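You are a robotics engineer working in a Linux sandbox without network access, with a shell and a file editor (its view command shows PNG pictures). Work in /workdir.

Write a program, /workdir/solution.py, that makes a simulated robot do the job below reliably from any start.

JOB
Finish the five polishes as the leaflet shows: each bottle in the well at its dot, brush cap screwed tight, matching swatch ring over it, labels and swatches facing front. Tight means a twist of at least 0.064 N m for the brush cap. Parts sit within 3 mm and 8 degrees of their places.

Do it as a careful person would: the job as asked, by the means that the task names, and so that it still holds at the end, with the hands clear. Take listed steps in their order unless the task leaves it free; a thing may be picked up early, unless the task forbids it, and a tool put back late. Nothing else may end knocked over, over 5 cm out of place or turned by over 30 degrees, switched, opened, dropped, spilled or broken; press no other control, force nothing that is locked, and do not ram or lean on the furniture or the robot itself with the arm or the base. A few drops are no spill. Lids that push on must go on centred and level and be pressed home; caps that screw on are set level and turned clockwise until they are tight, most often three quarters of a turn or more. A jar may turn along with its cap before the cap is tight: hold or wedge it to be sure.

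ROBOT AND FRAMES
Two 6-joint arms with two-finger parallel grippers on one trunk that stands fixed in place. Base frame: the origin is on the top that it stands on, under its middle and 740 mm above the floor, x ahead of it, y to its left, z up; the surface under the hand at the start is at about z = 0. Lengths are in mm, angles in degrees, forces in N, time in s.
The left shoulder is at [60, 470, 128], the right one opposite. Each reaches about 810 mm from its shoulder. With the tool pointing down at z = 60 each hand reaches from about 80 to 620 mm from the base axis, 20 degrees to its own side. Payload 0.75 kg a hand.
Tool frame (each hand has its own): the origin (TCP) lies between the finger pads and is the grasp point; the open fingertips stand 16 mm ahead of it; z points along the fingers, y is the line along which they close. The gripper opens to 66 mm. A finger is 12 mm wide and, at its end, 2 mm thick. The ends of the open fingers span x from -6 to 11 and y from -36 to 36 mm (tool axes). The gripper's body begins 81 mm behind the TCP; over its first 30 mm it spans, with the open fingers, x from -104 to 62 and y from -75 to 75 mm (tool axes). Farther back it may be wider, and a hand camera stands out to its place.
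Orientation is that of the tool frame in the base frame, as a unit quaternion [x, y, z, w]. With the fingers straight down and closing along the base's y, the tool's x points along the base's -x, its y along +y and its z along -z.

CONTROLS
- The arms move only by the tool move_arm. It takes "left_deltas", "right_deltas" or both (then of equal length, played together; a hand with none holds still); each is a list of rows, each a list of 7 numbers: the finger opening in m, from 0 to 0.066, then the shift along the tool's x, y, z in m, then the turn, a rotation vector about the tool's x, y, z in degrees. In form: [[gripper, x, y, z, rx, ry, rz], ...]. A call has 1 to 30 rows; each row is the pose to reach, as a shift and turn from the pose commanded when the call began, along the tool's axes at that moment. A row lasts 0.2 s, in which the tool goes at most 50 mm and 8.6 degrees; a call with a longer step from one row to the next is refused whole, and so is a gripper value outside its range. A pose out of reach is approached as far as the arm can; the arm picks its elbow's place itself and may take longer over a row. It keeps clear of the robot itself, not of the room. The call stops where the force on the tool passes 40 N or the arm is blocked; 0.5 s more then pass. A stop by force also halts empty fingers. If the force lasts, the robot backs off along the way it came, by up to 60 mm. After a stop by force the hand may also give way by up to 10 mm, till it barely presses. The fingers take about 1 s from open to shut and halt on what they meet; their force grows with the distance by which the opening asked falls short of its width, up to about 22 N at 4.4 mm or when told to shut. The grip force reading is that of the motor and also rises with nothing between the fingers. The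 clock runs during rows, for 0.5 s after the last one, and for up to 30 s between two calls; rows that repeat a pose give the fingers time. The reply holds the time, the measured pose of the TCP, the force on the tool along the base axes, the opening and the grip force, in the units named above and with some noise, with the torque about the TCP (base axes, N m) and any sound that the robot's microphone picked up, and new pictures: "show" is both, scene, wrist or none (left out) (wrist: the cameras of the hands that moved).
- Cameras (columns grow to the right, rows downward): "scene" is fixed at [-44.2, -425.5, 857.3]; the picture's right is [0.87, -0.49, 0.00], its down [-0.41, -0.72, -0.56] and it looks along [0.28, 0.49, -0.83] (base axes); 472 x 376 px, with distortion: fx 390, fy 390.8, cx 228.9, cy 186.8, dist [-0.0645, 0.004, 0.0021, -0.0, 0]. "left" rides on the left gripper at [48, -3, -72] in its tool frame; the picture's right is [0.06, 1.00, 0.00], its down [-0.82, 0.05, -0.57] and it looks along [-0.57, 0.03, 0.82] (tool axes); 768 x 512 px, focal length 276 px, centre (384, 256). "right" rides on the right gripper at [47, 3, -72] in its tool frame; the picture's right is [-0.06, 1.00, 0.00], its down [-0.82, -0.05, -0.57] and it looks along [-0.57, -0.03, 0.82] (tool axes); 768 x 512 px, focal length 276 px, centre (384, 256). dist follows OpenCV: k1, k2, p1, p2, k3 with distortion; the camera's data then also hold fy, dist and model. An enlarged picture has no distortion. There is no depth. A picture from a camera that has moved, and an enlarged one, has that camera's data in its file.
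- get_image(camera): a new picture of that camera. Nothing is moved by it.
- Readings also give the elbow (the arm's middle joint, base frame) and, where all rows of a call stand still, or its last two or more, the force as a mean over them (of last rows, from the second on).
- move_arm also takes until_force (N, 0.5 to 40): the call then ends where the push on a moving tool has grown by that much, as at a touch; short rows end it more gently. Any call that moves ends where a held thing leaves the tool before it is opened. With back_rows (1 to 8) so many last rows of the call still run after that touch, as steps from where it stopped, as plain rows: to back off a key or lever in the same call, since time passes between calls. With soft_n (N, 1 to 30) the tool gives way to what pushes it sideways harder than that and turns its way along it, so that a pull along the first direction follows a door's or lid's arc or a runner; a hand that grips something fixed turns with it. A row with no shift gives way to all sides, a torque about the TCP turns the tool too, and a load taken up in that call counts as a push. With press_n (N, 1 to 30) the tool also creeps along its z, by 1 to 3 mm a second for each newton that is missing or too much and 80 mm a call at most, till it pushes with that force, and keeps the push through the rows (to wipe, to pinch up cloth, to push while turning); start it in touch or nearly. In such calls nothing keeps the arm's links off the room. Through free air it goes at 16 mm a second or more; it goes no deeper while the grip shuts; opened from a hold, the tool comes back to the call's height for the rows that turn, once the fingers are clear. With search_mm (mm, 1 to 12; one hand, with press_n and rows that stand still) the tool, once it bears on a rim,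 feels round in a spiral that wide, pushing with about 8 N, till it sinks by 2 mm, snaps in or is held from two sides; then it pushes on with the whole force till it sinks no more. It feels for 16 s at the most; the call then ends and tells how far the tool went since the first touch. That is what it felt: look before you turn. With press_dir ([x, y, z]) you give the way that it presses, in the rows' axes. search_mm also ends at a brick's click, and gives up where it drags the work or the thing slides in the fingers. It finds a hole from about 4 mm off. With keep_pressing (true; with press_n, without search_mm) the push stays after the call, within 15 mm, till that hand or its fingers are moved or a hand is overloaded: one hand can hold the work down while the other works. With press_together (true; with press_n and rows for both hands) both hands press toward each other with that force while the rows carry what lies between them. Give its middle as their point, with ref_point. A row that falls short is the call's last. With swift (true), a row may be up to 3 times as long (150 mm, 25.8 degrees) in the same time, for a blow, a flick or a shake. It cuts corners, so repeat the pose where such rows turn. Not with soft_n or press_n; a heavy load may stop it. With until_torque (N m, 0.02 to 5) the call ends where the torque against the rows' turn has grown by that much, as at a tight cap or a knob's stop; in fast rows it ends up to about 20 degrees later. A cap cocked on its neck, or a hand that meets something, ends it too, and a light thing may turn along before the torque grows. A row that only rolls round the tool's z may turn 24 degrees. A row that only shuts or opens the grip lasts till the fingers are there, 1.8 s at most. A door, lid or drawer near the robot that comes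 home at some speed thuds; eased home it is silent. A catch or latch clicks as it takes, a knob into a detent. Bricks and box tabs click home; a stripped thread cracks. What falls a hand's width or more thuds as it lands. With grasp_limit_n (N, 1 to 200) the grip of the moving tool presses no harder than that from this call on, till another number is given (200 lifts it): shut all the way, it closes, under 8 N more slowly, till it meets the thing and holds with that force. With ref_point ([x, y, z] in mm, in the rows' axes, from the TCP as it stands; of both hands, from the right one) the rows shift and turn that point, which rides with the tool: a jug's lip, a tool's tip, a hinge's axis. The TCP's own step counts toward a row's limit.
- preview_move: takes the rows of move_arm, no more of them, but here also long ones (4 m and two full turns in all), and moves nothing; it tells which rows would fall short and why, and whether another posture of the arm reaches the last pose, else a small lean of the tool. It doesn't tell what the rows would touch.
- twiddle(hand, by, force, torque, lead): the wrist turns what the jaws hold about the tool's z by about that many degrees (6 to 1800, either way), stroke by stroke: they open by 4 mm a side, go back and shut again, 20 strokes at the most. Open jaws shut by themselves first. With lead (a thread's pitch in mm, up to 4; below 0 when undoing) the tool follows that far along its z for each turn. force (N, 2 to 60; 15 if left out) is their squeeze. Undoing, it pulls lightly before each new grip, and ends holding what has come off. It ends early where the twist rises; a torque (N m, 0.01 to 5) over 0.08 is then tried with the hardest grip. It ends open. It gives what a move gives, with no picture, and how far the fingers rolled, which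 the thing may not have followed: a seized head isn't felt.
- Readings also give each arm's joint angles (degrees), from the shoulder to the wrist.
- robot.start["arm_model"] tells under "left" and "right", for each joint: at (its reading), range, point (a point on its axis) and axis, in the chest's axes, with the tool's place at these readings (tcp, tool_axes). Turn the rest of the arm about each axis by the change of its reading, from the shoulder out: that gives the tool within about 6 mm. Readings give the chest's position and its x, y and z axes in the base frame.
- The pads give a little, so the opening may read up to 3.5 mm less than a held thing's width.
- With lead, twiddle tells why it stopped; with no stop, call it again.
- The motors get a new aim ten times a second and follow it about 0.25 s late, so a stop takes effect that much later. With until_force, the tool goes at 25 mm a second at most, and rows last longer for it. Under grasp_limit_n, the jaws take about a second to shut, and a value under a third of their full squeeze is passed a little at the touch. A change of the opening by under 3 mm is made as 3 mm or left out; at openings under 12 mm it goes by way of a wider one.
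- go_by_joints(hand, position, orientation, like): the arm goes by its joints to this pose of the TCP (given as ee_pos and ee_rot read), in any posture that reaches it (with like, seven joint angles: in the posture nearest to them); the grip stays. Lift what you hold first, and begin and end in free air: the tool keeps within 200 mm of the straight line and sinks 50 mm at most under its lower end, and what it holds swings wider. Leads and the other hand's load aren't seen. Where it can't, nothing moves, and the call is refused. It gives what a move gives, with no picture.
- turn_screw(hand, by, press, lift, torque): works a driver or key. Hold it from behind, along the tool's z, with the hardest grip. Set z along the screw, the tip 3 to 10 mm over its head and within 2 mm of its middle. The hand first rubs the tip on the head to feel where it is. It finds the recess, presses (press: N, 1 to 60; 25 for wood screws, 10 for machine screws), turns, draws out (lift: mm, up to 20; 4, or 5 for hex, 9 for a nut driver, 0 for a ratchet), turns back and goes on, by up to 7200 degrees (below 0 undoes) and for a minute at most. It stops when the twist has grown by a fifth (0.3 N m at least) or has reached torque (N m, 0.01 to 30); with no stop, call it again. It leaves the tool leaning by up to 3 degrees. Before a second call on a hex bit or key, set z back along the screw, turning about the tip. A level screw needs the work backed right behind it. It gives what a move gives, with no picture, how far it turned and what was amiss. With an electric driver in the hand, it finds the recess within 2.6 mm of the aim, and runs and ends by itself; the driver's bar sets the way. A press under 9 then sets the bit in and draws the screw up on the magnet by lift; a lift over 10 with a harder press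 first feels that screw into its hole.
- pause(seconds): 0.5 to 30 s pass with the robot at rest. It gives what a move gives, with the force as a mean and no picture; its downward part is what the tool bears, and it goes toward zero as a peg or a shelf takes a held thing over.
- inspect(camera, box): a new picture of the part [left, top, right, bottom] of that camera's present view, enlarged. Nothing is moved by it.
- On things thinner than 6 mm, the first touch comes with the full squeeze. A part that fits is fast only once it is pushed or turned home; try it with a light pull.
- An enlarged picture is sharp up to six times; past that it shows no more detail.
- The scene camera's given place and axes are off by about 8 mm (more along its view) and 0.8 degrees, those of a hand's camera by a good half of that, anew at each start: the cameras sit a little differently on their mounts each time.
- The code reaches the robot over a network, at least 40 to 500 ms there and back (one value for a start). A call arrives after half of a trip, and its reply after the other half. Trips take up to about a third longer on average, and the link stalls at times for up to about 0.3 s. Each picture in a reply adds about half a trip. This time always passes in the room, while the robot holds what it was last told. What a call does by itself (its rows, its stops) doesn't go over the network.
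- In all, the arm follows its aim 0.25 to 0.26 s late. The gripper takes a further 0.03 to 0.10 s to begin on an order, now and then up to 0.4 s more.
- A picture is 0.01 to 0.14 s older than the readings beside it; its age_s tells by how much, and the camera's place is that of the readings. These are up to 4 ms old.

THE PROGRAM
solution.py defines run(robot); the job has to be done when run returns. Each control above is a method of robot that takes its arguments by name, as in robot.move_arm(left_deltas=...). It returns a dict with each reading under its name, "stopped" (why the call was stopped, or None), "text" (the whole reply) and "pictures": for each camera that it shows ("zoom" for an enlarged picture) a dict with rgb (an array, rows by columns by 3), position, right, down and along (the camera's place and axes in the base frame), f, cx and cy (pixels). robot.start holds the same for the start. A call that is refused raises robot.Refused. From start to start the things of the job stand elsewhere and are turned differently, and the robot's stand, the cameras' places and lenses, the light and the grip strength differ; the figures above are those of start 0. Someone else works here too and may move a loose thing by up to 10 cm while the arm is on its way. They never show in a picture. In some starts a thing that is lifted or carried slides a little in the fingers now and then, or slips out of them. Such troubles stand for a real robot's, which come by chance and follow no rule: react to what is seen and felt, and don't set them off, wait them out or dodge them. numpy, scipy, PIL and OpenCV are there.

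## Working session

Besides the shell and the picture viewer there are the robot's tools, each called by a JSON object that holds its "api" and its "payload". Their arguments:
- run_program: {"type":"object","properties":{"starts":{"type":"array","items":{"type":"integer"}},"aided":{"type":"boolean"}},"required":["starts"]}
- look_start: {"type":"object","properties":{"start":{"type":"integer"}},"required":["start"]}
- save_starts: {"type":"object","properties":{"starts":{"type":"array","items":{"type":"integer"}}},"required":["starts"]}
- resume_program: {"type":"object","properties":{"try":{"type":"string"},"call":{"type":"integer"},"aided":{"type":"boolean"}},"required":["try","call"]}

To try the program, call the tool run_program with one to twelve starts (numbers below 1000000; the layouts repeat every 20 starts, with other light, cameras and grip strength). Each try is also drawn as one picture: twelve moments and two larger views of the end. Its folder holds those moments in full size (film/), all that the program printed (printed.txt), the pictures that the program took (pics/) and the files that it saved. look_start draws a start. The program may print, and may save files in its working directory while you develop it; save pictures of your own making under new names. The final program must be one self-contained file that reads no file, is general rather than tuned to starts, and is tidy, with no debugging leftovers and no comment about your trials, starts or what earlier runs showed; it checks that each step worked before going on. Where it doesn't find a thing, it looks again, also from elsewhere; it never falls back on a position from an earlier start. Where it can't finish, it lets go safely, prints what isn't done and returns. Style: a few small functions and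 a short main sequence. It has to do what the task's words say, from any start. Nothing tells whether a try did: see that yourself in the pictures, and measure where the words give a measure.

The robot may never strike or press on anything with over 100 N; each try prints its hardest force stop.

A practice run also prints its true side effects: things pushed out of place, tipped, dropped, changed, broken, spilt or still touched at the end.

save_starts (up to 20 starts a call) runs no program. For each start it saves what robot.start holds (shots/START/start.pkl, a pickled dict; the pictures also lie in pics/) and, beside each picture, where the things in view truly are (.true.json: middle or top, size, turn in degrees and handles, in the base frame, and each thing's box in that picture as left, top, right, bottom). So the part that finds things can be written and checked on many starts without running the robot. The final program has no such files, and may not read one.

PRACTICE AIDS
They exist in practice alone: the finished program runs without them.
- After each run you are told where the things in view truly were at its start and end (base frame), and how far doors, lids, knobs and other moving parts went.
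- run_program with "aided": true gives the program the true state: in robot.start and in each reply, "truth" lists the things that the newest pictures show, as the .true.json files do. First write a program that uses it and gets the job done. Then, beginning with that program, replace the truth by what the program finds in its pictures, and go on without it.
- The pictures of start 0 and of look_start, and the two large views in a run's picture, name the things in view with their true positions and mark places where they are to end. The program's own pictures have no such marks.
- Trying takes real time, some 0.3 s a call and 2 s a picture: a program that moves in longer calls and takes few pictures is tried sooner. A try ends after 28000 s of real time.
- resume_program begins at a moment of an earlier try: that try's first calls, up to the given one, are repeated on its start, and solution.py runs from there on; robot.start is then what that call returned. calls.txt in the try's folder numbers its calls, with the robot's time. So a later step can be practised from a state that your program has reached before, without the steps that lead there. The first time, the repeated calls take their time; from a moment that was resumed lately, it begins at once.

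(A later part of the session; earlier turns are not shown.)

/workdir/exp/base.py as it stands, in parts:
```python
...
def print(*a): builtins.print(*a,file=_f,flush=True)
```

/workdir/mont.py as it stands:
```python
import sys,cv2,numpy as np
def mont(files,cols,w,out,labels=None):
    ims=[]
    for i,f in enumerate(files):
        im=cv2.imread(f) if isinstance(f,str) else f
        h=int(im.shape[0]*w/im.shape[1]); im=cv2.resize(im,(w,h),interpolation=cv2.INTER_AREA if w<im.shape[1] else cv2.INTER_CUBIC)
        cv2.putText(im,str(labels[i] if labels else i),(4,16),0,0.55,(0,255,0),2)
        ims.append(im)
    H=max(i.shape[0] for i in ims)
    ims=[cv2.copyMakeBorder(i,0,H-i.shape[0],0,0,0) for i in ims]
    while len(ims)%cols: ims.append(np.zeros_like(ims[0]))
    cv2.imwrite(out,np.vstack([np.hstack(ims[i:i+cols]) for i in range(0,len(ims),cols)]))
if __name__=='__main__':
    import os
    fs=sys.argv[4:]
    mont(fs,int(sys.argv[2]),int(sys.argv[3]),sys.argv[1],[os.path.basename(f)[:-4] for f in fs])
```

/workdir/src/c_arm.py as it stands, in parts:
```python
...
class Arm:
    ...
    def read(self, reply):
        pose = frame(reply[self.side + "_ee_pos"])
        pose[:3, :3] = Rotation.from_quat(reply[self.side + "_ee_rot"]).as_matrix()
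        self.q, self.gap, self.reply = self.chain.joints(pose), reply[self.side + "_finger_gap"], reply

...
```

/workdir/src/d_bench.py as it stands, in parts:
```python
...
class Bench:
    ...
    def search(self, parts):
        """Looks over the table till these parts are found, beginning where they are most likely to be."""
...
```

View /tmp/a.png

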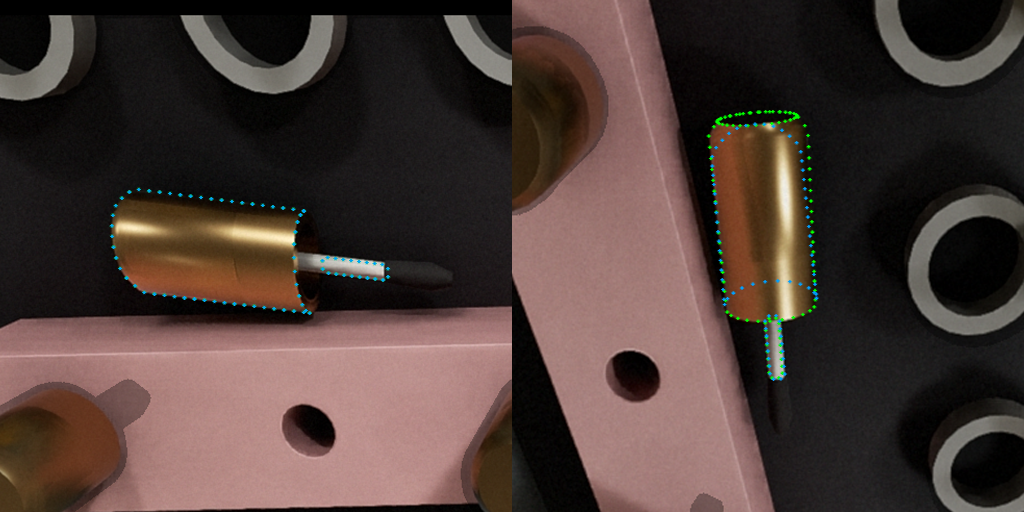

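```bash
cd /workdir && awk '$1>=1085 && $1<=1420' runs/029_start407/log.txt | grep -v -E "settle|spot " | cut -c1-170 | head -90
```

```text
1085 c653 v114 gap 25.80 [ 0.27  0.37  0.3  -0.04  0.18  0.06]
1087 c654 v114 END 17.82 [416.34  58.33  45.97] 0.00 [-51.38  50.92  51.06   2.33  75.82 -43.64]
1091 c656 v115 in hand purple ring 0.74 0.77 [ 0.48  0.67 -0.55 -0.65  0.14  0.65]
1091 c656 v115 see gold cap 0.89 [ 1.52  2.12 -1.22  0.47 -0.3  -0.45]
1094 c658 v115 lowered 26 [-0.61  0.04  1.77] [13.4, -16.8, 0.0]
1097 c659 v115 lowered -1 [-0.38 -0.65  2.68] [2.3, -2.8, 9.7]
1110 c667 v118 see rack 0.93 [-0.13  1.42 -0.57  0.09  0.25  0.05]
1110 c667 v118 RING 0.76 1.00 [ 0.3  -0.19  1.36 -0.4  -0.    3.69]
1110 c667 v118 ===== hang_ring teal
1110 c667 v118 PLAN teal ring 1 40.39 right lean 20.00 [  18.65   22.31  108.42    8.63   70.76 -163.63]
1125 c672 v119 see teal ring 0.80 [ 1.03 -6.51 -0.83 -0.22 -0.02  1.9 ]
1130 c675 v119 surround [ 0.02  0.05 -0.79]
1131 c676 v119 gap 25.80 [-0.43 -2.03  1.66  0.07 -0.04 -0.26]
1133 c677 v119 END 22.16 [409.04   0.84  45.34] 0.00 [ 59.6   57.3   40.32 -17.06  77.24  73.08]
1141 c680 v120 in hand teal ring 0.83 0.84 [-0.08 -0.74 -0.02  0.23  0.4   3.28]
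1141 c680 v120 see gold cap 0.94 [ 0.37 -0.37  1.48  1.07 -0.37  0.39]
1146 c684 v120 lowered 26 [-1.14  0.99 -0.19] [12.1, 22.3, -0.1]
1149 c685 v120 lowered -1 [-0.08  1.25  1.99] [1.1, 3.0, 8.1]
1165 c694 v123 see rack 0.92 [-0.31  0.98 -0.4  -0.07 -0.12 -0.  ]
1165 c694 v123 RING 0.73 1.00 [-0.46  0.17 -0.27 -0.01  0.04  6.12]
1165 c694 v123 TROUBLE the left arm finds no way to [410.   0. 107.]
1168 c699 v125 see rack 0.91 [-0.01 -0.02  0.19 -0.06  0.04  0.05]
1168 c699 v125 see rack 0.90 [-0.01 -0.01  0.02 -0.01  0.01  0.01]
1168 c699 v125 see gold cap 0.64 [ 0.59 -2.97 -2.71 -3.59 -0.83  0.71]
1168 c699 v125 RIM [ 0.59 -2.94  2.26 -3.02 -0.97  0.71] 3.69
1168 c699 v125 ===== hang_ring teal
1170 c702 v127 see rack 0.94 [-0.44 -0.06 -0.03  0.11 -0.   -0.01]
1170 c702 v127 RING 0.79 1.00 [-0.45  0.04  0.02 -0.01 -0.01  6.75]
1170 c702 v127 TROUBLE the left arm finds no way to [410.  -0. 108.]
1187 c710 v129 see rack 0.85 [ 1.07 -1.27  1.17  0.3   0.29  0.08]
1187 c710 v129 see rack 0.85 [ 0.01  0.04  0.01  0.1   0.04 -0.02]
1187 c710 v129 see gold cap 0.75 [-0.99 -2.23 -3.97 -2.9   0.48 -1.8 ]
1187 c710 v129 RIM [-0.95 -2.23  1.02 -2.83  0.01 -1.81] 2.94
1187 c710 v129 ===== hang_ring teal
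1202 c716 v131 see rack 0.89 [-0.74  1.35 -1.17 -0.31 -0.27 -0.05]
1202 c716 v131 RING 0.75 1.00 [-0.49  0.2  -0.27 -0.13 -0.02  6.49]
1202 c716 v131 TROUBLE the left arm finds no way to [410.  -0. 108.]
1205 c721 v133 see rack 0.92 [ 0.35 -0.12  0.02 -0.21 -0.06 -0.05]
1205 c721 v133 see rack 0.90 [-0.02 -0.03  0.04 -0.04 -0.03  0.  ]
1205 c721 v133 see gold cap 0.64 [ 0.66 -3.09 -2.94 -3.97 -0.97  1.44]
1205 c721 v133 RIM [ 0.67 -3.06  2.03 -3.35 -1.08  1.43] 4.09
1205 c721 v133 see teal bottle 0.16 [ 0.67 -6.42  1.23 -0.48  0.63 -3.54]
1205 c721 v133 see teal bottle 0.16 [ 0.67 -6.42  1.23 -0.48  0.63 -3.54]
1217 c726 v135 stray teal bottle 4 0.70 (array([417.,  -1.,   6.]), 23, 165)
1221 c729 v137 stray teal bottle 2.50 0.43 (array([390.,   5.,   7.]), 19, -9)
1226 c732 v139 stray teal bottle 4 0.75 (array([421.,   4.,   4.]), 29, -170)
1228 c735 v141 stray teal bottle 2.50 0.35 (array([377.,   8.,  25.]), 88, -10)
1234 c738 v143 stray teal bottle 4 0.71 (array([431.,   3.,   5.]), 47, -175)
1238 c741 v145 stray teal bottle 2.50 0.32 (array([390.,   4.,   8.]), 18, -7)
1243 c744 v147 stray teal bottle 4 0.58 (array([405.,  -3.,  28.]), 20, -135)
1247 c747 v149 stray teal bottle 2.50 0.65 (array([416.,   1.,  11.]), 21, 175)
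1247 c748 v150 see yellow bottle 0.76 [ 0.42 -0.04  0.14  0.59 -0.65 -2.56]
1247 c748 v150 see purple bottle 0.21 [-5.08  2.14  0.41 -0.67 -0.47 -1.21]
1247 c748 v150 see teal ring 0.00 [ 0.3  -0.67 -0.12  0.77  0.8  -1.32]
1247 c748 v150   teal bottle (array([416.,   1.,  11.]), -96, 21, False)
1262 c752 v151 see red bottle 0.00 [ 4.14 -1.79 -0.04  0.53 -0.17  0.07]
1262 c752 v151 see yellow bottle 0.42 [ 3.04 -2.72  0.57 -0.81  2.    1.93]
1262 c752 v151 see teal bottle 0.23 [-0.19  5.07 -0.9  -0.94  0.65  1.41]
1262 c752 v151 see purple bottle 0.00 [ 1.5  -1.81 -0.21  0.14 -0.16  0.21]
1262 c752 v151 see pink bottle 0.00 [-1.62 -1.89  0.01 -0.3  -0.15  0.01]
1266 c754 v152 see red bottle 0.38 [ 2.68  0.05 -2.19  0.05  0.05 -0.81]
1266 c754 v152 see yellow bottle 0.76 [ 1.43 -0.27 -2.1   0.07 -0.23  0.91]
1266 c754 v152 see teal bottle 0.31 [-2.7   5.01 -2.43  1.77 -2.51  1.04]
1266 c754 v152 see purple bottle 0.00 [ 2.93 -1.13 -0.97 -0.36  0.25  1.92]
1266 c754 v152 see pink bottle 0.00 [-3.82  3.14  0.01 -0.    0.    0.  ]
1274 c757 v153 see red bottle 0.08 [ 2.51  0.38  0.3  -0.36  0.08 -0.19]
1274 c757 v153 see yellow bottle 0.00 [-2.66  1.43  0.29 -0.54  0.65 -0.14]
1274 c757 v153 see teal bottle 0.09 [-4.71  2.63 -0.92 -1.07  1.07  0.23]
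1274 c757 v153 see purple bottle 0.22 [-3.43 -1.8  -0.2   1.16 -0.84 -0.16]
1274 c757 v153 see pink bottle 0.06 [-2.5   1.65 -0.92  1.06  0.01 -1.74]
1278 c759 v154 see red bottle 0.30 [ 2.43  2.32  0.95  0.26 -0.3   0.15]
1278 c759 v154 see yellow bottle 0.47 [-0.48  2.81  0.31  0.4  -0.39 -0.49]
1278 c759 v154 see teal bottle 0.59 [-1.31 -1.95 -0.57 -1.77  2.02 -0.24]
1278 c759 v154 see purple bottle 0.00 [-1.27 -0.89 -0.5  -0.2   0.49 -0.08]
1278 c759 v154 see pink bottle 0.00 [ 0.4   1.24  0.74  1.48 -0.   -0.29]
1278 c759 v154 PLAN teal bottle 40 42.91 right lean 0.00 [  59.93   55.3    48.32  -16.21   69.14 -105.81]
1290 c763 v155 see teal bottle 0.00 [ 1.28  3.61 -0.15 -2.37 -0.53 -0.42]
1290 c763 v155 see teal bottle 0.15 [  9.62  13.01  -6.91  -0.11  -3.37 -10.17]
1290 c763 v155 TROUBLE the teal bottle is no longer where it was
1303 c770 v157 stray teal bottle 4 0.55 (array([411.,   3.,  10.]), 14, -174)
1306 c773 v159 stray teal bottle 2.50 0.46 (array([411.,   2.,   9.]), 12, -178)
1316 c777 v161 stray teal bottle 4 0.72 (array([422.,   4.,   4.]), 30, -171)
1319 c780 v163 stray teal bottle 2.50 0.37 (array([390.,   3.,   7.]), 19, -3)
1324 c783 v165 stray teal bottle 4 0.77 (array([427.,   3.,  11.]), 47, -176)
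1328 c786 v167 stray teal bottle 2.50 0.33 (array([390.,   4.,   8.]), 18, -8)
1338 c790 v169 stray teal bottle 4 0.48 (array([395.,   0.,  16.]), 27, 91)
1341 c793 v171 stray teal bottle 2.50 0.65 (array([414.,   0.,  10.]), 21, 170)
1341 c794 v172 see yellow bottle 0.41 [ 2.19  3.57  0.55 -1.32 -0.11 -0.45]
1341 c794 v172 see purple bottle 0.03 [-5.12 -3.92 -0.41  0.37 -0.61 -0.49]
1341 c794 v172 see teal ring 0.00 [ 0.94  1.34 -0.67  2.63  0.06 -0.51]
```

```bash
cd /workdir && awk '($1>=425 && $1<=500) || ($1>=865 && $1<=1010)' runs/029_start402/log.txt | grep -v -E "settle|spot " | cut -c1-170 | head -120
```

```text
 425 c277 v68 surround [ 0.3  -1.07  0.09]
 428 c280 v68 gap 16.90 [ 0.24  0.95 -0.39 -0.16 -0.02 -0.  ]
 430 c281 v68 END 3.01 [354.74  -8.14  56.18] 0.00 [60.33 44.05 59.86 -8.1  64.59 34.16]
 434 c283 v69 in hand gold cap 0.98 0.97 [-0.41 -0.04  0.85  0.2  -0.06 -0.14]
 434 c283 v69 see yellow bottle 0.96 [-0.47 -0.17  0.58  0.12 -0.23  0.12]
 438 c286 v69 lowered 19 [ 0.13 -0.35  0.  ] [-1.1, 0.0, 3.2]
 440 c287 v69 lowered 10 [ 0.48 -0.08 -0.11] [0.9, 1.6, 4.5]
 440 c288 v70 in hand gold cap 1.00 1.00 [-0.01  0.    0.01 -0.04  0.01  0.01]
 440 c288 v70 hovering 10.50 tilt 0.05
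 440 c288 v70 see yellow bottle 0.95 [ 0.4  -1.    1.48 -0.75 -0.25  0.88]
 443 c291 v70 lined up 3 [ 0.15 -0.25] over 6.61
 444 c292 v70 PECK 1 [-0.58 -1.15 -1.23] aim [0. 0. 0.]
 444 c293 v71 in hand gold cap 0.97 0.97 [ 0.07  0.02  0.01  0.07 -0.27 -0.19]
 444 c293 v71 hovering -3.50 tilt 0.72
 451 c298 v72 see rack 0.91 [ 0.04 -0.    0.44 -0.25 -0.03  0.11]
 451 c298 v72 see gold cap 0.56 [ 9.21 -2.85  6.15  5.43  0.34 -0.41]
 451 c298 v72 RIM [ 9.21 -2.86 11.14  5.54  0.38 -0.41] 5.44
 453 c301 v74 see rack 0.86 [-0.33 -0.11  0.26  0.14 -0.15 -0.07]
 453 c301 v74 see gold cap 0.59 [ 5.68 -1.89  3.36  3.62  5.97  1.09]
 453 c301 v74 RIM [ 5.69 -1.89  8.34  3.58  6.16  1.08] 6.98
 453 c301 v74 see gold cap 0.67 [-1.9   0.6   0.74  1.51  2.97 -0.13]
 453 c301 v74 TROUBLE the cap has not slipped over the neck
 456 c306 v76 see rack 0.88 [ 0.04  0.44  0.18  0.04 -0.05 -0.01]
 456 c306 v76 see rack 0.88 [-0.01 -0.01  0.05  0.   -0.02 -0.  ]
 456 c306 v76 see gold cap 0.55 [ 7.82 -3.52  4.12  1.71  2.5  -0.52]
 456 c306 v76 RIM [ 7.83 -3.52  9.09  1.63  2.76 -0.53] 3.03
 456 c306 v76 ===== seat_cap yellow
 460 c308 v77 see gold cap 0.58 [ 1.42 -1.9   5.26  0.33  3.12  7.5 ]
 465 c311 v77 surround [0.44 0.51 0.91]
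 466 c312 v77 gap 16.10 [-0.49 -0.97  0.08 -0.1  -0.19  0.01]
 466 c313 v78 in hand gold cap 0.33 0.96 [-5.63  1.78 -4.81  2.08  4.65  0.29]
 466 c313 v78 hovering -4.00 tilt 11.14
 472 c318 v79 see rack 0.99 [ 0.38 -0.86 -1.19 -0.35  0.16  0.12]
 472 c318 v79 see gold cap 0.67 [ 2.87 -1.54  2.17  3.28  4.67  0.86]
 472 c318 v79 RIM [ 2.87 -1.55  7.16  3.55  4.77  0.87] 5.71
 476 c321 v81 see rack 0.94 [-0.49  0.79  0.89  0.24 -0.09 -0.1 ]
 476 c321 v81 see gold cap 0.51 [ 7.86 -1.87  1.59 -0.08  2.82 -0.36]
 476 c321 v81 RIM [ 7.86 -1.87  6.56 -0.06  3.01 -0.36] 2.82
 476 c321 v81 ===== seat_cap teal
 476 c321 v81 PLAN gold cap 24 6.12 right lean 15.00 [ 23.21  23.72  96.6   -8.61  72.88 146.04]
 482 c323 v82 see gold cap 0.92 [-2.27  0.11  0.74 -0.12 -0.13 -7.11]
 486 c326 v82 surround [-0.22  0.22  0.88]
 488 c327 v82 gap 16.70 [ 0.07 -0.4   0.33  0.15  0.1   0.19]
 490 c328 v82 END 3.19 [353.58 -65.56  56.79] 0.00 [ 58.2   50.83  47.9   -9.88  92.96 134.54]
 493 c330 v83 in hand gold cap 0.92 0.92 [ 0.14  0.42  0.79 -0.42  0.19  0.11]
 493 c330 v83 see teal bottle 0.94 [ 0.78  0.23 -0.02  0.61 -0.01  0.76]
 498 c334 v83 lowered 19 [ 0.19  0.02 -0.92] [2.1, 1.3, 4.8]
 499 c335 v83 lowered 10 [ 0.35  0.36 -3.29] [-0.4, 1.1, 4.6]
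 499 c336 v84 in hand gold cap 0.92 0.92 [ 0.02 -0.03  0.01 -0.06  0.    0.31]
 499 c336 v84 hovering 5.75 tilt 0.18
 499 c336 v84 see teal bottle 0.90 [-0.6  -0.63  0.19 -0.03  0.9  -0.14]
 499 c336 v84 lined up 0 [ 0.27 -0.02] over 6.40
 867 c566 v117 see rack 0.98 [ 0.11  0.11 -0.1  -0.12 -0.08  0.02]
 867 c566 v117 see gold cap 0.94 [-0.48  0.07 -5.49 -0.31 -0.04 -0.39]
 867 c566 v117 RIM [-0.46  0.09 -0.49 -0.16 -0.22 -0.39] 0.31
 868 c567 v117 anchored right [ 0.04 -0.13  0.11 -0.05 -0.29  0.05] [ 0.26 -1.91 -0.41 -0.02 -0.14  0.29] None
 870 c570 v119 see rack 0.88 [-0.35  0.3   0.5   0.07 -0.07 -0.09]
 870 c570 v119 see rack 0.88 [-0.01  0.01 -0.02  0.02  0.    0.  ]
 870 c570 v119 see gold cap 0.90 [-0.28 -0.36 -4.59 -0.04  0.09  0.91]
 870 c570 v119 RIM [-0.27 -0.36  0.41  0.   -0.02  0.91] 0.10
 870 c570 v119 ===== screw_cap yellow
 878 c573 v120 see gold cap 0.50 [ 0.01 -3.04 -1.97  0.97  2.65 -0.12]
 885 c578 v120 surround [0.99 0.05 1.71]
 886 c579 v120 lined up 1 [0.24 0.01] over -0.82
 897 c582 v120 stroke False -0.02 129.68 17.10 [-1.68 -0.9   0.65] [-2.17 -0.81  0.26] [ 0.11 -2.9  -2.29]
 897 c582 v120   then False -0.02 129.68 17.10 [ 0.11 -2.9  -2.29]
 905 c586 v120 lined up 2 [-0.19  0.07] over -0.27
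 911 c591 v121 TROUBLE the cap is not screwed down tight
 921 c597 v123 see rack 0.79 [ 0.33  0.1  -0.14  0.05 -0.29 -0.09]
 921 c597 v123 see yellow bottle 0.40 [-0.55 -7.55 -0.15  1.19 -1.72 -2.26]
 921 c597 v123 see yellow bottle 0.40 [-0.55 -7.55 -0.15  1.19 -1.72 -2.26]
 923 c600 v125 stray yellow bottle 4 0.82 (array([367.,  -8.,  21.]), 54, 178)
 923 c601 v126 stray yellow bottle 4 0.71 (array([374.,  -8.,  25.]), 73, 178)
 928 c604 v128 stray yellow bottle 2.50 0.55 (array([364.,  13.,  14.]), 90, -91)
 932 c607 v130 stray yellow bottle 4 0.68 (array([381.,  -6.,  27.]), 89, -179)
 932 c608 v131 stray yellow bottle 4 0.59 (array([365.,  -8.,  20.]), 43, 178)
 938 c611 v133 stray yellow bottle 2.50 0.59 (array([381.,  -6.,  21.]), 85, -179)
 938 c612 v134 see red bottle 0.60 [ 1.56 -1.91 -0.08 -0.9   0.3  -1.58]
 938 c612 v134 see teal bottle 0.59 [ 0.81 -0.12 -0.52 -0.05 -1.15 -1.83]
 938 c612 v134   yellow bottle (array([381.,  -6.,  21.]), -99, 85, False)
 938 c612 v134 TROUBLE neither hand can take the yellow bottle
 949 c617 v136 see rack 0.91 [-0.08  0.05  0.37  0.04 -0.08 -0.03]
 949 c617 v136 see yellow bottle 0.43 [ 0.32 -1.01  3.9  -9.2  -1.61  1.56]
 949 c617 v136 see yellow bottle 0.43 [ 0.32 -1.01  3.9  -9.2  -1.61  1.56]
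 951 c620 v138 stray yellow bottle 4 0.67 (array([366.,  -7.,  16.]), 51, 178)
 951 c621 v139 stray yellow bottle 4 0.64 (array([384.,  -6.,  16.]), 88, -180)
 956 c624 v141 stray yellow bottle 2.50 0.57 (array([384.,  -7.,  14.]), 88, -179)
 960 c627 v143 stray yellow bottle 4 0.68 (array([367.,  -8.,  16.]), 52, 178)
 960 c628 v144 stray yellow bottle 4 0.59 (array([365.,  -7.,  19.]), 41, 179)
 966 c631 v146 stray yellow bottle 2.50 0.53 (array([383.,  -7.,  19.]), 90, -179)
 970 c634 v148 stray yellow bottle 4 0.71 (array([356.,  -7.,  13.]), 43, 178)
 970 c635 v149 stray yellow bottle 4 0.68 (array([363., -11.,  -1.]), 31, 164)
 975 c638 v151 stray yellow bottle 2.50 0.58 (array([367.,  -7.,  14.]), 42, -180)
 980 c641 v153 stray yellow bottle 4 0.56 (array([376., -21.,  32.]), 86, 155)
 980 c642 v154 stray yellow bottle 4 0.61 (array([377., -16.,  28.]), 90, 157)
 980 c643 v155 stray yellow bottle 4 0.65 (array([362.,  -3.,  13.]), 44, -173)
 988 c646 v157 stray yellow bottle 2.50 0.56 (array([365.,  -7.,  18.]), 40, -179)
 995 c648 v157 anchored left [-0.07  0.04  0.02  0.21  0.03 -0.07] [ 0.04 -0.68  0.07  0.02 -0.05 -0.03] None
 998 c651 v159 stray yellow bottle 4 0.62 (array([335., -24.,  13.]), 32, 100)
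 998 c652 v160 stray yellow bottle 4 0.60 (array([363.,  -3.,  24.]), 46, 171)
 998 c653 v161 stray yellow bottle 4 0.53 (array([374.,  12.,  41.]), 89, -157)
1006 c656 v163 stray yellow bottle 2.50 0.56 (array([365.,  -8.,  19.]), 40, 178)
```

```bash
cd /workdir && awk '($1>=1006 && $1<=1130)' runs/029_start402/log.txt | grep -v -E "settle|spot |stray" | cut -c1-170 | head -50; cd runs/029_start402; python3 ../../mont.py /tmp/a.png 3 420 v071.jpg v072.jpg v074.jpg v078.jpg v081.jpg v120.jpg v121.jpg v123.jpg v122.jpg
```

```text
1018 c664 v168 see red bottle 0.00 [ 6.83 -3.43 -0.19  1.3  -0.62  0.04]
1018 c664 v168   yellow bottle (array([366.,  14.,  10.]), 2, 88, False)
1018 c664 v168 TROUBLE neither hand can take the yellow bottle
1029 c669 v170 see rack 0.76 [-0.15  0.11 -0.39 -0.02  0.09  0.04]
1029 c669 v170 see yellow bottle 0.55 [-0.6   0.04  1.74  2.05  1.24 -0.94]
1029 c669 v170 BOTTLE [-20.34   9.8    0.53  70.29  69.58  72.2 ]
1029 c669 v170 see yellow bottle 0.50 [-0.04  0.05  0.   -0.05  0.05  0.27]
1029 c669 v170 TROUBLE neither hand can take the yellow bottle
1038 c674 v172 see rack 0.75 [ 0.19  0.17 -0.09  0.04  0.04 -0.02]
1038 c674 v172 see yellow bottle 0.47 [-0.32 -0.    0.11  0.22  0.51 -2.03]
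1038 c674 v172 BOTTLE [-20.22   9.45   0.49  68.76  70.92  71.24]
1038 c674 v172 see yellow bottle 0.42 [-1.39 -0.57 -0.05 -0.86  1.35 -5.1 ]
1045 c682 v178 see red bottle 0.73 [-0.25  0.18  0.28  0.82  0.19 -0.13]
1045 c682 v178 see teal bottle 0.69 [ 0.18 -1.26 -0.21 -2.14  0.07 -1.24]
1045 c682 v178   yellow bottle (array([365.,  -7.,  19.]), -92, 44, False)
1056 c685 v179 see yellow bottle 0.73 [ 1.17 -2.65 -0.24  2.   -1.68 -1.86]
1056 c685 v179 see teal bottle 0.44 [-2.35  2.63  0.9   1.59 -3.41  1.18]
1056 c685 v179 see purple bottle 0.00 [ 1.55 -0.98  0.16 -1.19  0.74 -0.28]
1056 c685 v179 see pink bottle 0.00 [ 3.24 -2.2  -0.38 -0.36 -0.   -0.14]
1056 c685 v179 PLAN yellow bottle 40 49.22 right lean 46.00 [  58.66   53.18   49.89    1.25   76.96 -118.65]
1059 c687 v180 see yellow bottle 0.66 [-0.33  1.65 -1.42  4.26  0.51  0.41]
1064 c690 v180 surround [ 0.22  0.59 -1.18]
1066 c691 v180 gap 29.10 [ 0.67  0.09  2.02  0.04  0.33 -0.02]
1068 c692 v180 END 29.20 [150.  -0.   0.] 0.00 [  63.33   56.07   58.94   40.74   90.86 -126.56]
1073 c694 v181 in hand yellow bottle 0.66 0.60 [-0.34  0.37  0.38  0.17  0.2   0.17]
1080 c701 v181 lowered -4 [1.45 0.82 3.99] [3.5, 2.6, 7.0]
1085 c705 v182 see yellow bottle 0.61 [ 0.13  1.2   0.69  0.03 -0.42  1.35]
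1100 c710 v183 see yellow bottle 0.71 [ 1.61  0.1   0.48 -0.05 -0.22 -0.52]
1100 c710 v183 see teal bottle 0.00 [ 3.88 -3.4  -0.15  0.    0.   -0.  ]
1100 c710 v183 see purple bottle 0.00 [ 3.88 -3.64  0.02  0.    0.    0.  ]
1100 c710 v183 see pink bottle 0.00 [ 3.94 -3.82 -4.7   0.    0.   -0.  ]
1103 c712 v184 see yellow bottle 0.60 [ 2.49  2.37  0.74  0.18 -0.24  0.42]
1103 c712 v184 see teal bottle 0.00 [ 3.59 -3.15 -0.13  0.    0.   -0.  ]
1103 c712 v184 see purple bottle 0.00 [ 3.68 -3.45  0.02  0.    0.    0.  ]
1103 c712 v184 see pink bottle 0.00 [ 3.8  -3.69 -4.81  0.    0.   -0.  ]
1109 c714 v185 see yellow bottle 0.74 [-3.29 -0.77  1.12  0.5   0.3   0.03]
1109 c714 v185 see teal bottle 0.00 [ 2.27 -1.83 -4.38  0.    0.   -0.  ]
1109 c714 v185 see purple bottle 0.00 [-0.01  0.02  4.87  0.    0.    0.  ]
1109 c714 v185 see pink bottle 0.00 [ 2.78 -2.69 -2.76  0.    0.   -0.  ]
1113 c716 v186 see yellow bottle 0.67 [ 0.86 -0.29 -0.07 -0.1   0.14 -1.13]
1113 c716 v186 see teal bottle 0.36 [ 2.13  3.06 -1.28 -0.1  -0.52 -2.15]
1113 c716 v186 see purple bottle 0.42 [ 2.97  0.27 -0.71 -0.1  -0.26 -2.87]
1113 c716 v186 see pink bottle 0.00 [ 2.71 -2.62 -2.69  0.    0.   -0.  ]
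1113 c716 v186 PLAN yellow bottle 1 13.16 right lean 0.00 [ 78.95  42.16  71.23   0.33  67.61 -11.46]
1121 c719 v187 see yellow bottle 0.76 [-0.63 -0.24  0.11 -0.19 -1.5   1.17]
1127 c723 v187 surround [-0.67 -0.81 -1.36]
```

View /tmp/a.png

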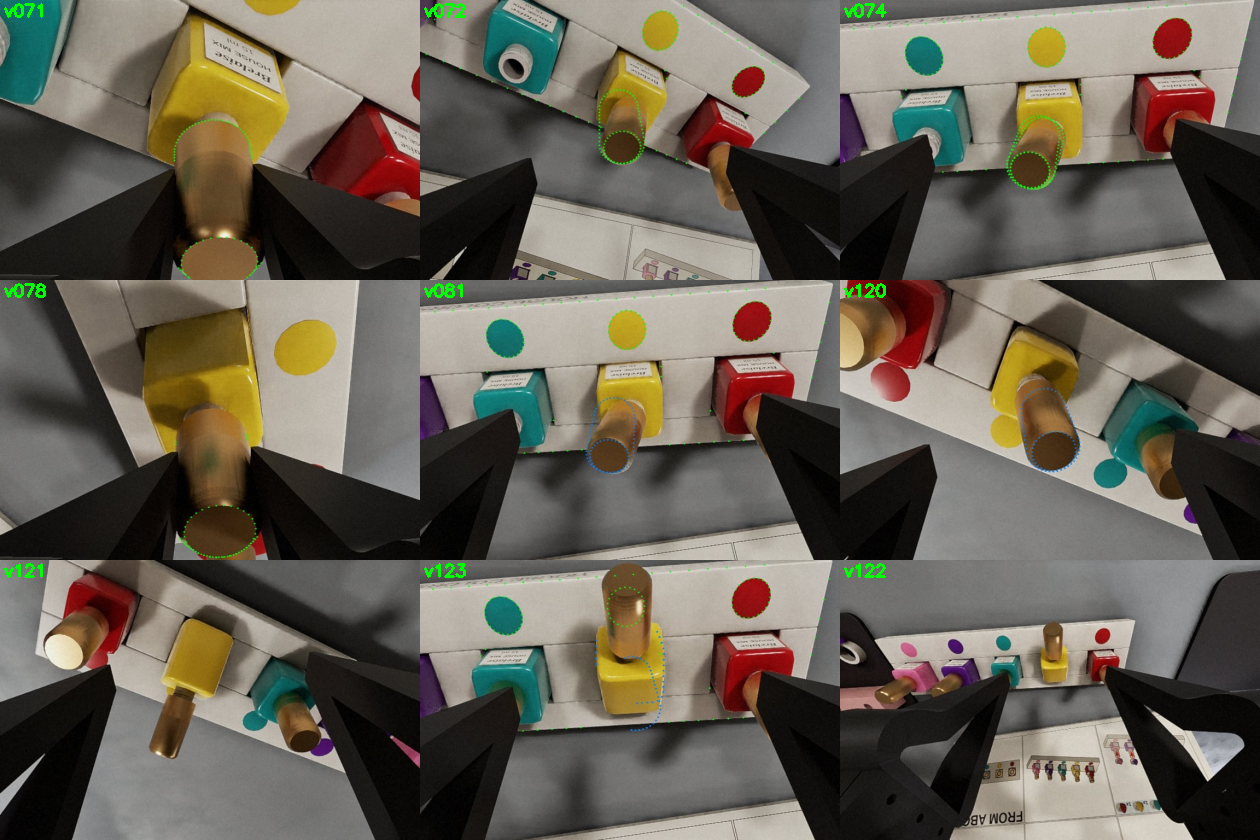

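```bash
cd /workdir && awk '($1>=545 && $1<=1010)' runs/029_start398/log.txt | grep -v -E "settle|spot |stray|see rack|lined|see (red|yellow|teal|purple)" | cut -c1-150 | head -110
```

```text
 553 c443 v89 see gold cap 0.93 [-1.76  0.39  0.5   0.18 -0.03 -7.48]
 559 c447 v89 surround [ 1.07  0.92 -0.15]
 561 c449 v89 gap 16.90 [-0.37  0.41  0.36  0.05 -0.14  0.35]
 563 c450 v89 END 4.58 [282.3  -56.69  54.93] 0.00 [ 64.91  45.35  57.66  -5.62  86.66 151.22]
 566 c452 v90 in hand gold cap 0.98 0.98 [0.26 0.46 0.52 0.   0.21 0.34]
 566 c452 v90 see pink bottle 0.99 [ 0.21  0.84  1.12  0.28 -0.15  0.58]
 569 c454 v90 lowered 19 [ 0.61  0.23 -0.37] [0.1, 1.6, 4.5]
 570 c455 v90 lowered 10 [0.63 0.37 0.52] [0.8, 1.9, 5.1]
 570 c456 v91 in hand gold cap 0.96 0.53 [ 0.01 -0.07 -0.18  0.16 -0.03 -0.23]
 570 c456 v91 hovering 6.25 tilt 0.24
 570 c456 v91 see pink bottle 0.89 [-1.11 -0.13  2.16  0.42  0.82  1.13]
 575 c461 v91 PECK 1 [-0.17  0.68 -1.38] aim [0. 0. 0.]
 575 c462 v92 in hand gold cap 0.98 0.46 [ 0.    0.03  0.18 -0.28  0.03 -0.21]
 575 c462 v92 hovering -5.25 tilt 0.60
 581 c467 v93 see gold cap 0.95 [-0.   -0.06  4.66  5.46 -6.59  1.14]
 581 c467 v93 RIM [-0.02 -0.1   9.66  5.9  -6.89  1.12] 8.56
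 584 c470 v95 see gold cap 0.60 [-2.94  0.03  4.14  4.44 -2.68 -0.13]
 584 c470 v95 RIM [-2.97  0.01  9.12  4.68 -3.09 -0.12] 5.18
 584 c470 v95 see gold cap 0.97 [ 2.44  0.25  0.8   1.14 -4.15  0.17]
 584 c470 v95 TROUBLE the cap has not slipped over the neck
 587 c475 v97 see gold cap 0.59 [-3.34 -1.91  6.1   3.07 -2.05 -0.56]
 587 c475 v97 RIM [-3.4  -1.92 11.07  3.13 -2.57 -0.55] 3.69
 587 c475 v97 see pink bottle 0.52 [ 2.74 -1.58 -2.12 -2.16 -3.19 -1.36]
 587 c475 v97 BOTTLE [ 1.81 -0.18  0.24 -1.67 -2.9  -0.64]
 587 c475 v97 ===== seat_cap pink
 593 c477 v98 see gold cap 0.69 [ 2.26  0.36 -2.33  0.82 -3.51 -7.74]
 598 c481 v98 surround [ 0.57  0.19 -0.18]
 600 c482 v98 gap 16.90 [ 0.2  -0.42  0.64 -0.09 -0.01 -0.19]
 600 c483 v99 in hand gold cap 0.50 0.90 [ 1.29  2.1  -0.6   5.28 -2.51  0.41]
 600 c483 v99 hovering -3.25 tilt 12.27
 606 c488 v100 see gold cap 0.67 [-3.84 -2.46  2.08  3.4  -3.75  0.95]
 606 c488 v100 RIM [-3.84 -2.45  7.09  3.18 -3.84  0.96] 5.06
 611 c491 v102 see gold cap 0.61 [-3.11  0.44  3.61  4.09 -2.44  0.28]
 611 c491 v102 RIM [-3.12  0.45  8.59  3.96 -2.65  0.29] 4.76
 611 c491 v102 see gold cap 0.95 [ 2.66  0.2   1.1   1.39 -4.5  -0.17]
 611 c491 v102 TROUBLE the cap has not slipped over the neck
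 614 c496 v104 see gold cap 0.64 [-3.2  -2.25  6.86  3.21 -2.24 -1.05]
 614 c496 v104 RIM [-3.21 -2.26 11.86  3.23 -2.3  -1.05] 3.91
 614 c496 v104 see pink bottle 0.39 [ 0.35 -5.69 -0.7   1.86 -1.35 -0.93]
 614 c496 v104 see pink bottle 0.39 [ 0.35 -5.69 -0.7   1.86 -1.35 -0.93]
 714 c569 v157   pink bottle (array([285., -66.,  12.]), 172, 17, False)
 721 c571 v158 see pink bottle 0.44 [-2.15  0.35  0.27  1.86 -1.46 -2.12]
 730 c574 v159 see pink bottle 0.52 [ 0.61 -3.96  1.02 -0.32 -0.78 -0.73]
 737 c577 v160 see pink bottle 0.74 [-0.94  3.23 -0.81  1.2   1.26 -0.03]
 741 c579 v161 see pink bottle 0.54 [-0.71  0.84 -0.8  -1.01 -2.67 -2.25]
 741 c579 v161 PLAN pink bottle 1 14.91 right lean 20.00 [ 62.43  36.48  78.7   -0.63  56.84 -14.48]
 745 c581 v162 see pink bottle 0.52 [-1.3   1.05  0.99 -0.08 -2.82  1.59]
 750 c585 v162 surround [-0.19  0.37 -0.29]
 752 c586 v162 gap 29.80 [-0.3   0.4   0.57  0.14  0.02 -0.01]
 753 c587 v162 END 14.26 [283.   -55.66   9.32] 0.00 [ 69.76  37.1   80.38 -20.56  57.16  90.83]
 755 c588 v162 STOPPED right stopped in row 5 (right hand): the held thing left the tool; the commanded pose is now the measured one
 755 c588 v162 TROUBLE stopped in row 5 (right hand): the held thing left the tool; the commanded pose is now the measured one
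 758 c592 v162 anchored right [-0.01  0.05 -0.08  0.14  0.09  0.27] [-0.02 -0.9  -0.62 -0.03 -0.1   0.41] None
 767 c601 v169   pink bottle (array([304., -59.,  25.]), -93, 92, False)
 767 c601 v169 TROUBLE neither hand can take the pink bottle
 777 c606 v171 see pink bottle 0.47 [-0.48  3.38 -5.5   3.85  1.6  -4.09]
 777 c606 v171 BOTTLE [-0.86 26.25 19.71 96.22  0.58  3.14]
 777 c606 v171 see pink bottle 0.52 [-0.62  0.62  0.06  0.87  0.55 -2.86]
 777 c606 v171 PLAN pink bottle 40 75.93 left lean 46.00 [-83.8   55.42  63.73  58.2   64.01  73.27]
 785 c608 v171 anchored left [ 0.   -0.   -0.02 -0.    0.02  0.  ] [ 0.06 -0.62 -0.08 -0.01  0.07  0.04] None
 792 c611 v172 see pink bottle 0.55 [ 1.43 -1.78  3.05 -2.96  1.42 -7.44]
 792 c611 v172 TROUBLE there is no room for that grasp of the pink bottle
 809 c622 v174 see pink bottle 0.54 [-4.22  1.7  -2.33  0.67  0.54 -1.84]
 809 c622 v174 BOTTLE [-4.15 25.13 21.1  94.33 12.42 -3.65]
 809 c622 v174 see pink bottle 0.58 [-0.26  0.15  0.03  0.3   0.3  -1.29]
 809 c622 v174 TROUBLE neither hand can take the pink bottle
 816 c627 v176 see pink bottle 0.50 [ 0.48  2.46  0.25  1.77 -0.78  1.98]
 816 c627 v176 BOTTLE [-3.5  24.7  23.94 96.39 11.33 -3.63]
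 816 c627 v176 see pink bottle 0.48 [-0.6   1.37 -0.36  4.39  1.46 -0.92]
 816 c627 v176 PLAN pink bottle 40 69.30 left lean 52.00 [-84.2   61.04  51.38  52.58  76.56  84.59]
 831 c631 v177 see pink bottle 0.39 [ 4.83  3.48  2.44  3.28 -6.51 -0.76]
 831 c631 v177 see pink bottle 0.48 [ 4.48  4.45  8.1   1.32 -6.8   3.08]
 833 c633 v178 see pink bottle 0.51 [-0.59 -2.49  0.6   2.29  1.76 -0.09]
 840 c638 v178 surround [ 0.3  -0.94  0.83]
 841 c639 v178 gap 29.40 [ 0.67  0.82  0.27 -0.01  0.36 -0.01]
 843 c640 v178 END 21.98 [190.  -0.   0.] 0.00 [ -66.21   26.14  115.23 -119.08   21.24  135.99]
 851 c643 v179 in hand pink bottle 0.28 0.34 [ 0.04  1.68 -3.44 -7.47 -0.21 -0.39]
 858 c650 v179 lowered -4 [ 2.97 -5.74 11.65] [0.0, 4.4, 18.6]
 858 c650 v179 TROUBLE the pink bottle does not go in
 862 c652 v179 END 29.76 [150.  70.   0.] 0.00 [-56.36  48.18  75.24 -40.74  91.15 135.71]
 868 c654 v180 in hand pink bottle 0.26 0.28 [ 0.24  1.88  0.06 -0.82 -0.   -0.23]
 874 c661 v180 lowered -4 [-2.35 -2.22 10.25] [0.9, 0.4, 29.4]
 874 c661 v180 TROUBLE the pink bottle does not go in
 878 c663 v180 END 28.94 [190.  -0.   0.] 0.00 [ -66.21   26.14  115.23 -119.08   21.24  135.99]
 881 c664 v180 anchored left [ 0.    0.02 -0.05 -0.    0.03 -0.02] [-0.01 -1.92 -0.65 -0.7   0.37 -0.06] None
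 885 c666 v181 in hand pink bottle 0.27 0.29 [ 0.15 -0.29 -0.09 -0.34 -0.83 -0.58]
 889 c670 v181 lowered -4 [ 0.15 -3.81  9.85] [-2.7, 5.5, 14.5]
 889 c670 v181 TROUBLE the pink bottle does not go in
 893 c672 v181 END 39.26 [150.  70.   0.] 0.00 [-56.36  48.18  75.24 -40.74  91.15 135.71]
 899 c674 v182 in hand pink bottle 0.17 0.32 [ 0.01  5.67 -5.69 -0.05 -0.03  0.11]
 906 c681 v182 lowered -4 [-5.69 -1.95  5.4 ] [-1.2, 2.2, 17.8]
 911 c685 v183 see pink bottle 0.26 [-0.7  10.   -0.39 -0.03  0.34 -3.82]
 924 c694 v189   pink bottle (array([164.,  69.,   2.]), 0, 1, False)
 933 c697 v190 see pink bottle 0.63 [-0.29 -0.35  2.07 -0.04 -0.41  0.46]
 944 c700 v191 see pink bottle 0.66 [ 0.66  0.35 -0.94 -0.24 -0.24  1.24]
 951 c703 v192 see pink bottle 0.70 [-0.14 -0.75 -0.23  0.16  0.02 -0.69]
 954 c705 v193 see pink bottle 0.76 [ 0.95  0.34 -0.67  0.18  0.19 -1.03]
 954 c705 v193 PLAN pink bottle 1 12.84 left lean 10.00 [-74.09  25.82  98.2   -3.78  45.67  18.06]
 958 c707 v194 see pink bottle 0.67 [-0.64 -1.31  1.22  0.44  1.09  0.95]
 963 c710 v194 surround [-0.71 -0.51  0.29]
 964 c711 v194 gap 28.90 [-0.28 -1.51  0.05 -0.   -0.19  0.1 ]
 966 c712 v194 END 15.54 [283.01 -55.61   9.05] 0.00 [-65.16  54.41  48.21  -5.63  68.71  34.68]
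 969 c714 v195 in hand pink bottle 0.45 0.44 [-0.7   0.17  0.07 -0.17  1.21  0.17]
 972 c717 v195 lowered 2.70 [-0.25 -0.5   0.86] [4.1, -8.1, 10.2]
 973 c718 v195 lowered -2 [-0.37 -1.09  5.23] [2.4, -6.4, 14.2]
 979 c722 v196 see pink bottle 0.83 [-1.03  0.38 -0.22  0.47  2.27  1.62]
 979 c722 v196 BOTTLE [0.09 0.15 3.08 0.82 1.53 1.47]
 979 c722 v196 ===== seat_cap pink
 987 c725 v197 see gold cap 0.89 [ 0.25 -2.3  -0.69  0.15 -0.19 -7.28]
 992 c728 v197 surround [0.66 1.18 0.63]
```

```bash
cd /workdir && cat > /tmp/rim.py <<'E'
import glob,re,numpy as np,sys
R=[]
for d in sorted(glob.glob('/workdir/runs/0%s_start*'%sys.argv[1])):
    L=open(d+'/log.txt').read().split('\n'); step=''
    for i,l in enumerate(L):
        if '=====' in l: step=' '.join(l.split()[4:6])
        if ' RIM ' in l:
            o=np.array(re.search(r'\[(.*)\]',l).group(1).split(),float); tilt=float(l.split()[-1]); fit=float(L[i-1].split()[6])
            R.append((d[-12:],l.split()[2],step,fit,np.hypot(*o[:2]),o[2],tilt))
print(len(R))
A=np.array([r[3:] for r in R]); ok=(A[:,0]>.45)&(A[:,3]<4)&(A[:,2]<9.5)
print('accepted',ok.sum(),np.percentile(A[ok],[0,1,5,50,95,99,100],axis=0).round(2))
for r,k in zip(R,ok):
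    if not k or r[3]<.72 or r[4]>3.5: print('OK ' if k else 'no ',*r[:3],*['%.2f'%x for x in r[3:]])
E
python3 /tmp/rim.py '2[89]'
```

```text
370
accepted 359 [[ 0.51  0.01 -2.49  0.01]
 [ 0.65  0.04 -1.31  0.04]
 [ 0.81  0.1  -0.83  0.08]
 [ 0.92  0.47  0.26  0.45]
 [ 0.98  1.55  6.45  1.64]
 [ 1.    2.89  6.99  2.87]
 [ 1.    8.65  9.09  3.71]]
OK  028_start374 v133 screw_cap red 0.66 1.54 0.81 1.94
no  028_start376 v45 seat_cap pink 0.73 5.61 7.92 6.63
OK  028_start376 v47 seat_cap pink 0.58 8.65 3.16 3.71
no  029_start398 v93 seat_cap pink 0.95 0.10 9.66 8.56
no  029_start398 v95 seat_cap pink 0.60 2.97 9.12 5.18
no  029_start398 v97 seat_cap pink 0.59 3.90 11.07 3.69
no  029_start398 v100 seat_cap pink 0.67 4.56 7.09 5.06
no  029_start398 v102 seat_cap pink 0.61 3.15 8.59 4.76
no  029_start398 v104 seat_cap pink 0.64 3.93 11.86 3.91
no  029_start402 v72 seat_cap yellow 0.56 9.64 11.14 5.44
no  029_start402 v74 seat_cap yellow 0.59 6.00 8.34 6.98
OK  029_start402 v76 seat_cap yellow 0.55 8.58 9.09 3.03
no  029_start402 v79 seat_cap yellow 0.67 3.26 7.16 5.71
OK  029_start402 v81 seat_cap yellow 0.51 8.08 6.56 2.82
OK  029_start407 v125 hang_ring teal 0.64 3.00 2.26 3.69
no  029_start407 v133 hang_ring teal 0.64 3.13 2.03 4.09
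```

```bash
cd /workdir/runs/029_start398; python3 ../../mont.py /tmp/a.png 4 340 v091.jpg v092.jpg v093.jpg v095.jpg v099.jpg v104.jpg v157.jpg v162.jpg v169.jpg v179.jpg v189.jpg v196.jpg; awk '($1>=979 && $1<=1010) || ($1>=1150 && $1<=1260)' log.txt | grep -v -E "settle|spot |stray|see rack|lined" | cut -c1-170; cd ..; grep -n -A22 "===== seat_cap pink" 028_start376/log.txt | grep -E "PECK|hover|RIM"; grep -B14 "TROUBLE" 028_start376/log.txt | grep -v -E "settle|spot |stray|see rack|lined" | cut -c1-170
```

```text
 979 c722 v196 see pink bottle 0.83 [-1.03  0.38 -0.22  0.47  2.27  1.62]
 979 c722 v196 BOTTLE [0.09 0.15 3.08 0.82 1.53 1.47]
 979 c722 v196 ===== seat_cap pink
 987 c725 v197 see gold cap 0.89 [ 0.25 -2.3  -0.69  0.15 -0.19 -7.28]
 992 c728 v197 surround [0.66 1.18 0.63]
 994 c730 v197 gap 16.80 [-0.58  0.    0.25  0.02 -0.26 -0.58]
 994 c731 v198 in hand gold cap 0.58 0.68 [ 3.51  1.   -1.31  2.2  -6.91  0.3 ]
 994 c731 v198 hovering -7.25 tilt 7.19
 999 c736 v199 see gold cap 0.89 [ 0.7  -0.38  0.93  0.33 -0.31 -1.63]
 999 c736 v199 RIM [ 0.7  -0.38  5.93  0.5  -0.28 -1.63] 0.45
 999 c736 v199 ===== screw_cap pink
1004 c738 v200 see gold cap 0.97 [ 0.39  0.29 -0.41  0.17  0.43 -0.7 ]
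1009 c741 v200 surround [0.11 0.17 0.02]
1160 c826 v208 stroke False 0.02 129.58 17.10 [-1.34  0.73  3.05] [-1.44  0.84  3.05] [-1.73 -1.25  1.96]
1160 c826 v208   then False 0.02 129.58 17.10 [-1.73 -1.25  1.96]
1178 c835 v208 stroke False 0.00 129.30 17.20 [-0.03  0.15  2.25] [-0.03  0.15  2.25] [-0.51 -1.44  2.05]
1178 c835 v208   then False 0.00 129.30 17.20 [-0.51 -1.44  2.05]
1197 c844 v208 stroke True 0.00 120.16 0.00 [ 0.08 -0.84  2.15] [ 0.08 -0.84  2.15] [-1.59 -3.52  1.84]
1202 c847 v208   then False 0.06 146.47 0.00 [-1.39 -3.72  1.84]
1217 c859 v209 TROUBLE the cap is not screwed down tight
1220 c862 v209 anchored left [-0.03  0.16 -0.68  0.14  0.44 -0.05] [-0.09 -0.62 -0.42 -0.08 -0.13  0.09] None
1224 c865 v211 see teal bottle 0.31 [ 2.31 -7.15  2.37  1.66 -3.04  0.76]
1224 c865 v211 see teal bottle 0.31 [ 2.31 -7.15  2.37  1.66 -3.04  0.76]
1233 c874 v218 see purple bottle 0.34 [-4.37  0.75 -0.67  0.27  0.13  0.88]
1233 c874 v218   teal bottle (array([303.,  65.,  18.]), -9, 39, False)
1243 c877 v219 see teal bottle 0.71 [ 0.52  1.1   0.83  4.65 -0.48  1.4 ]
1243 c877 v219 see purple bottle 0.15 [-4.31  3.08 -0.2   0.23 -0.32  0.24]
1243 c877 v219 see pink bottle 0.23 [-2.23  0.68 -0.83  0.33 -0.47  0.32]
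1246 c879 v220 see teal bottle 0.78 [-1.08  0.67 -2.52 -1.22  1.59  0.28]
1246 c879 v220 see purple bottle 0.00 [-1.38  1.25 -1.46  0.42  0.92 -0.34]
1246 c879 v220 see pink bottle 0.00 [-3.12 -1.01 -1.52 -0.79 -1.23 -1.69]
1254 c882 v221 see teal bottle 0.83 [-0.08 -2.6   0.71 -2.38  0.53 -1.01]
1254 c882 v221 see purple bottle 0.00 [-2.53  1.9  -3.77  0.5   0.18 -2.44]
1254 c882 v221 see pink bottle 0.00 [ 3.76 -2.92  0.14  0.    0.   -0.  ]
1257 c884 v222 see teal bottle 0.74 [ 0.49  0.43  1.67 -2.02 -2.29  0.7 ]
1257 c884 v222 see purple bottle 0.46 [-4.22 -3.1  -0.77  0.23 -0.13 -0.65]
1257 c884 v222 see pink bottle 0.38 [-3.19 -1.96 -0.41 -0.46 -0.44 -0.58]
1257 c884 v222 PLAN teal bottle 1 15.83 left lean 20.00 [-65.69  52.62  52.44  12.26  88.49  30.75]
169- 320 c185 v41 hovering -0.50 tilt 0.18
171- 322 c187 v42 hovering 1.75 tilt 0.22
173- 324 c189 v43 hovering 7.75 tilt 0.76
176- 330 c194 v43 PECK 1 [-1.48  0.1  -1.3 ] aim [0. 0. 0.]
 876 c511 v89 stroke False 0.01 129.19 17.10 [0.05 0.32 1.43] [0.04 0.33 1.75] [ 1.56  0.44 -0.06]
 876 c511 v89   then False 0.01 129.19 17.10 [ 1.56  0.44 -0.06]
 892 c518 v89 stroke False 0.04 129.55 17.10 [-0.15 -0.19  0.83] [-0.15 -0.19  0.83] [ 0.78 -1.46 -0.04]
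 892 c518 v89   then False 0.04 129.55 17.10 [ 0.78 -1.46 -0.04]
 911 c526 v89 stroke False 0.01 129.38 17.10 [-1.48 -0.35  0.04] [-1.48 -0.35  0.04] [-0.06 -0.93 -1.93]
 911 c526 v89   then False 0.01 129.38 17.10 [-0.06 -0.93 -1.93]
 930 c533 v89 stroke False 0.06 129.81 16.80 [-0.57 -0.54 -0.95] [-0.77 -0.54 -0.95] [ 0.72 -4.29 -2.51]
 930 c533 v89   then False 0.06 129.81 16.80 [ 0.72 -4.29 -2.51]
 940 c539 v90 TROUBLE the cap is not screwed down tight
```

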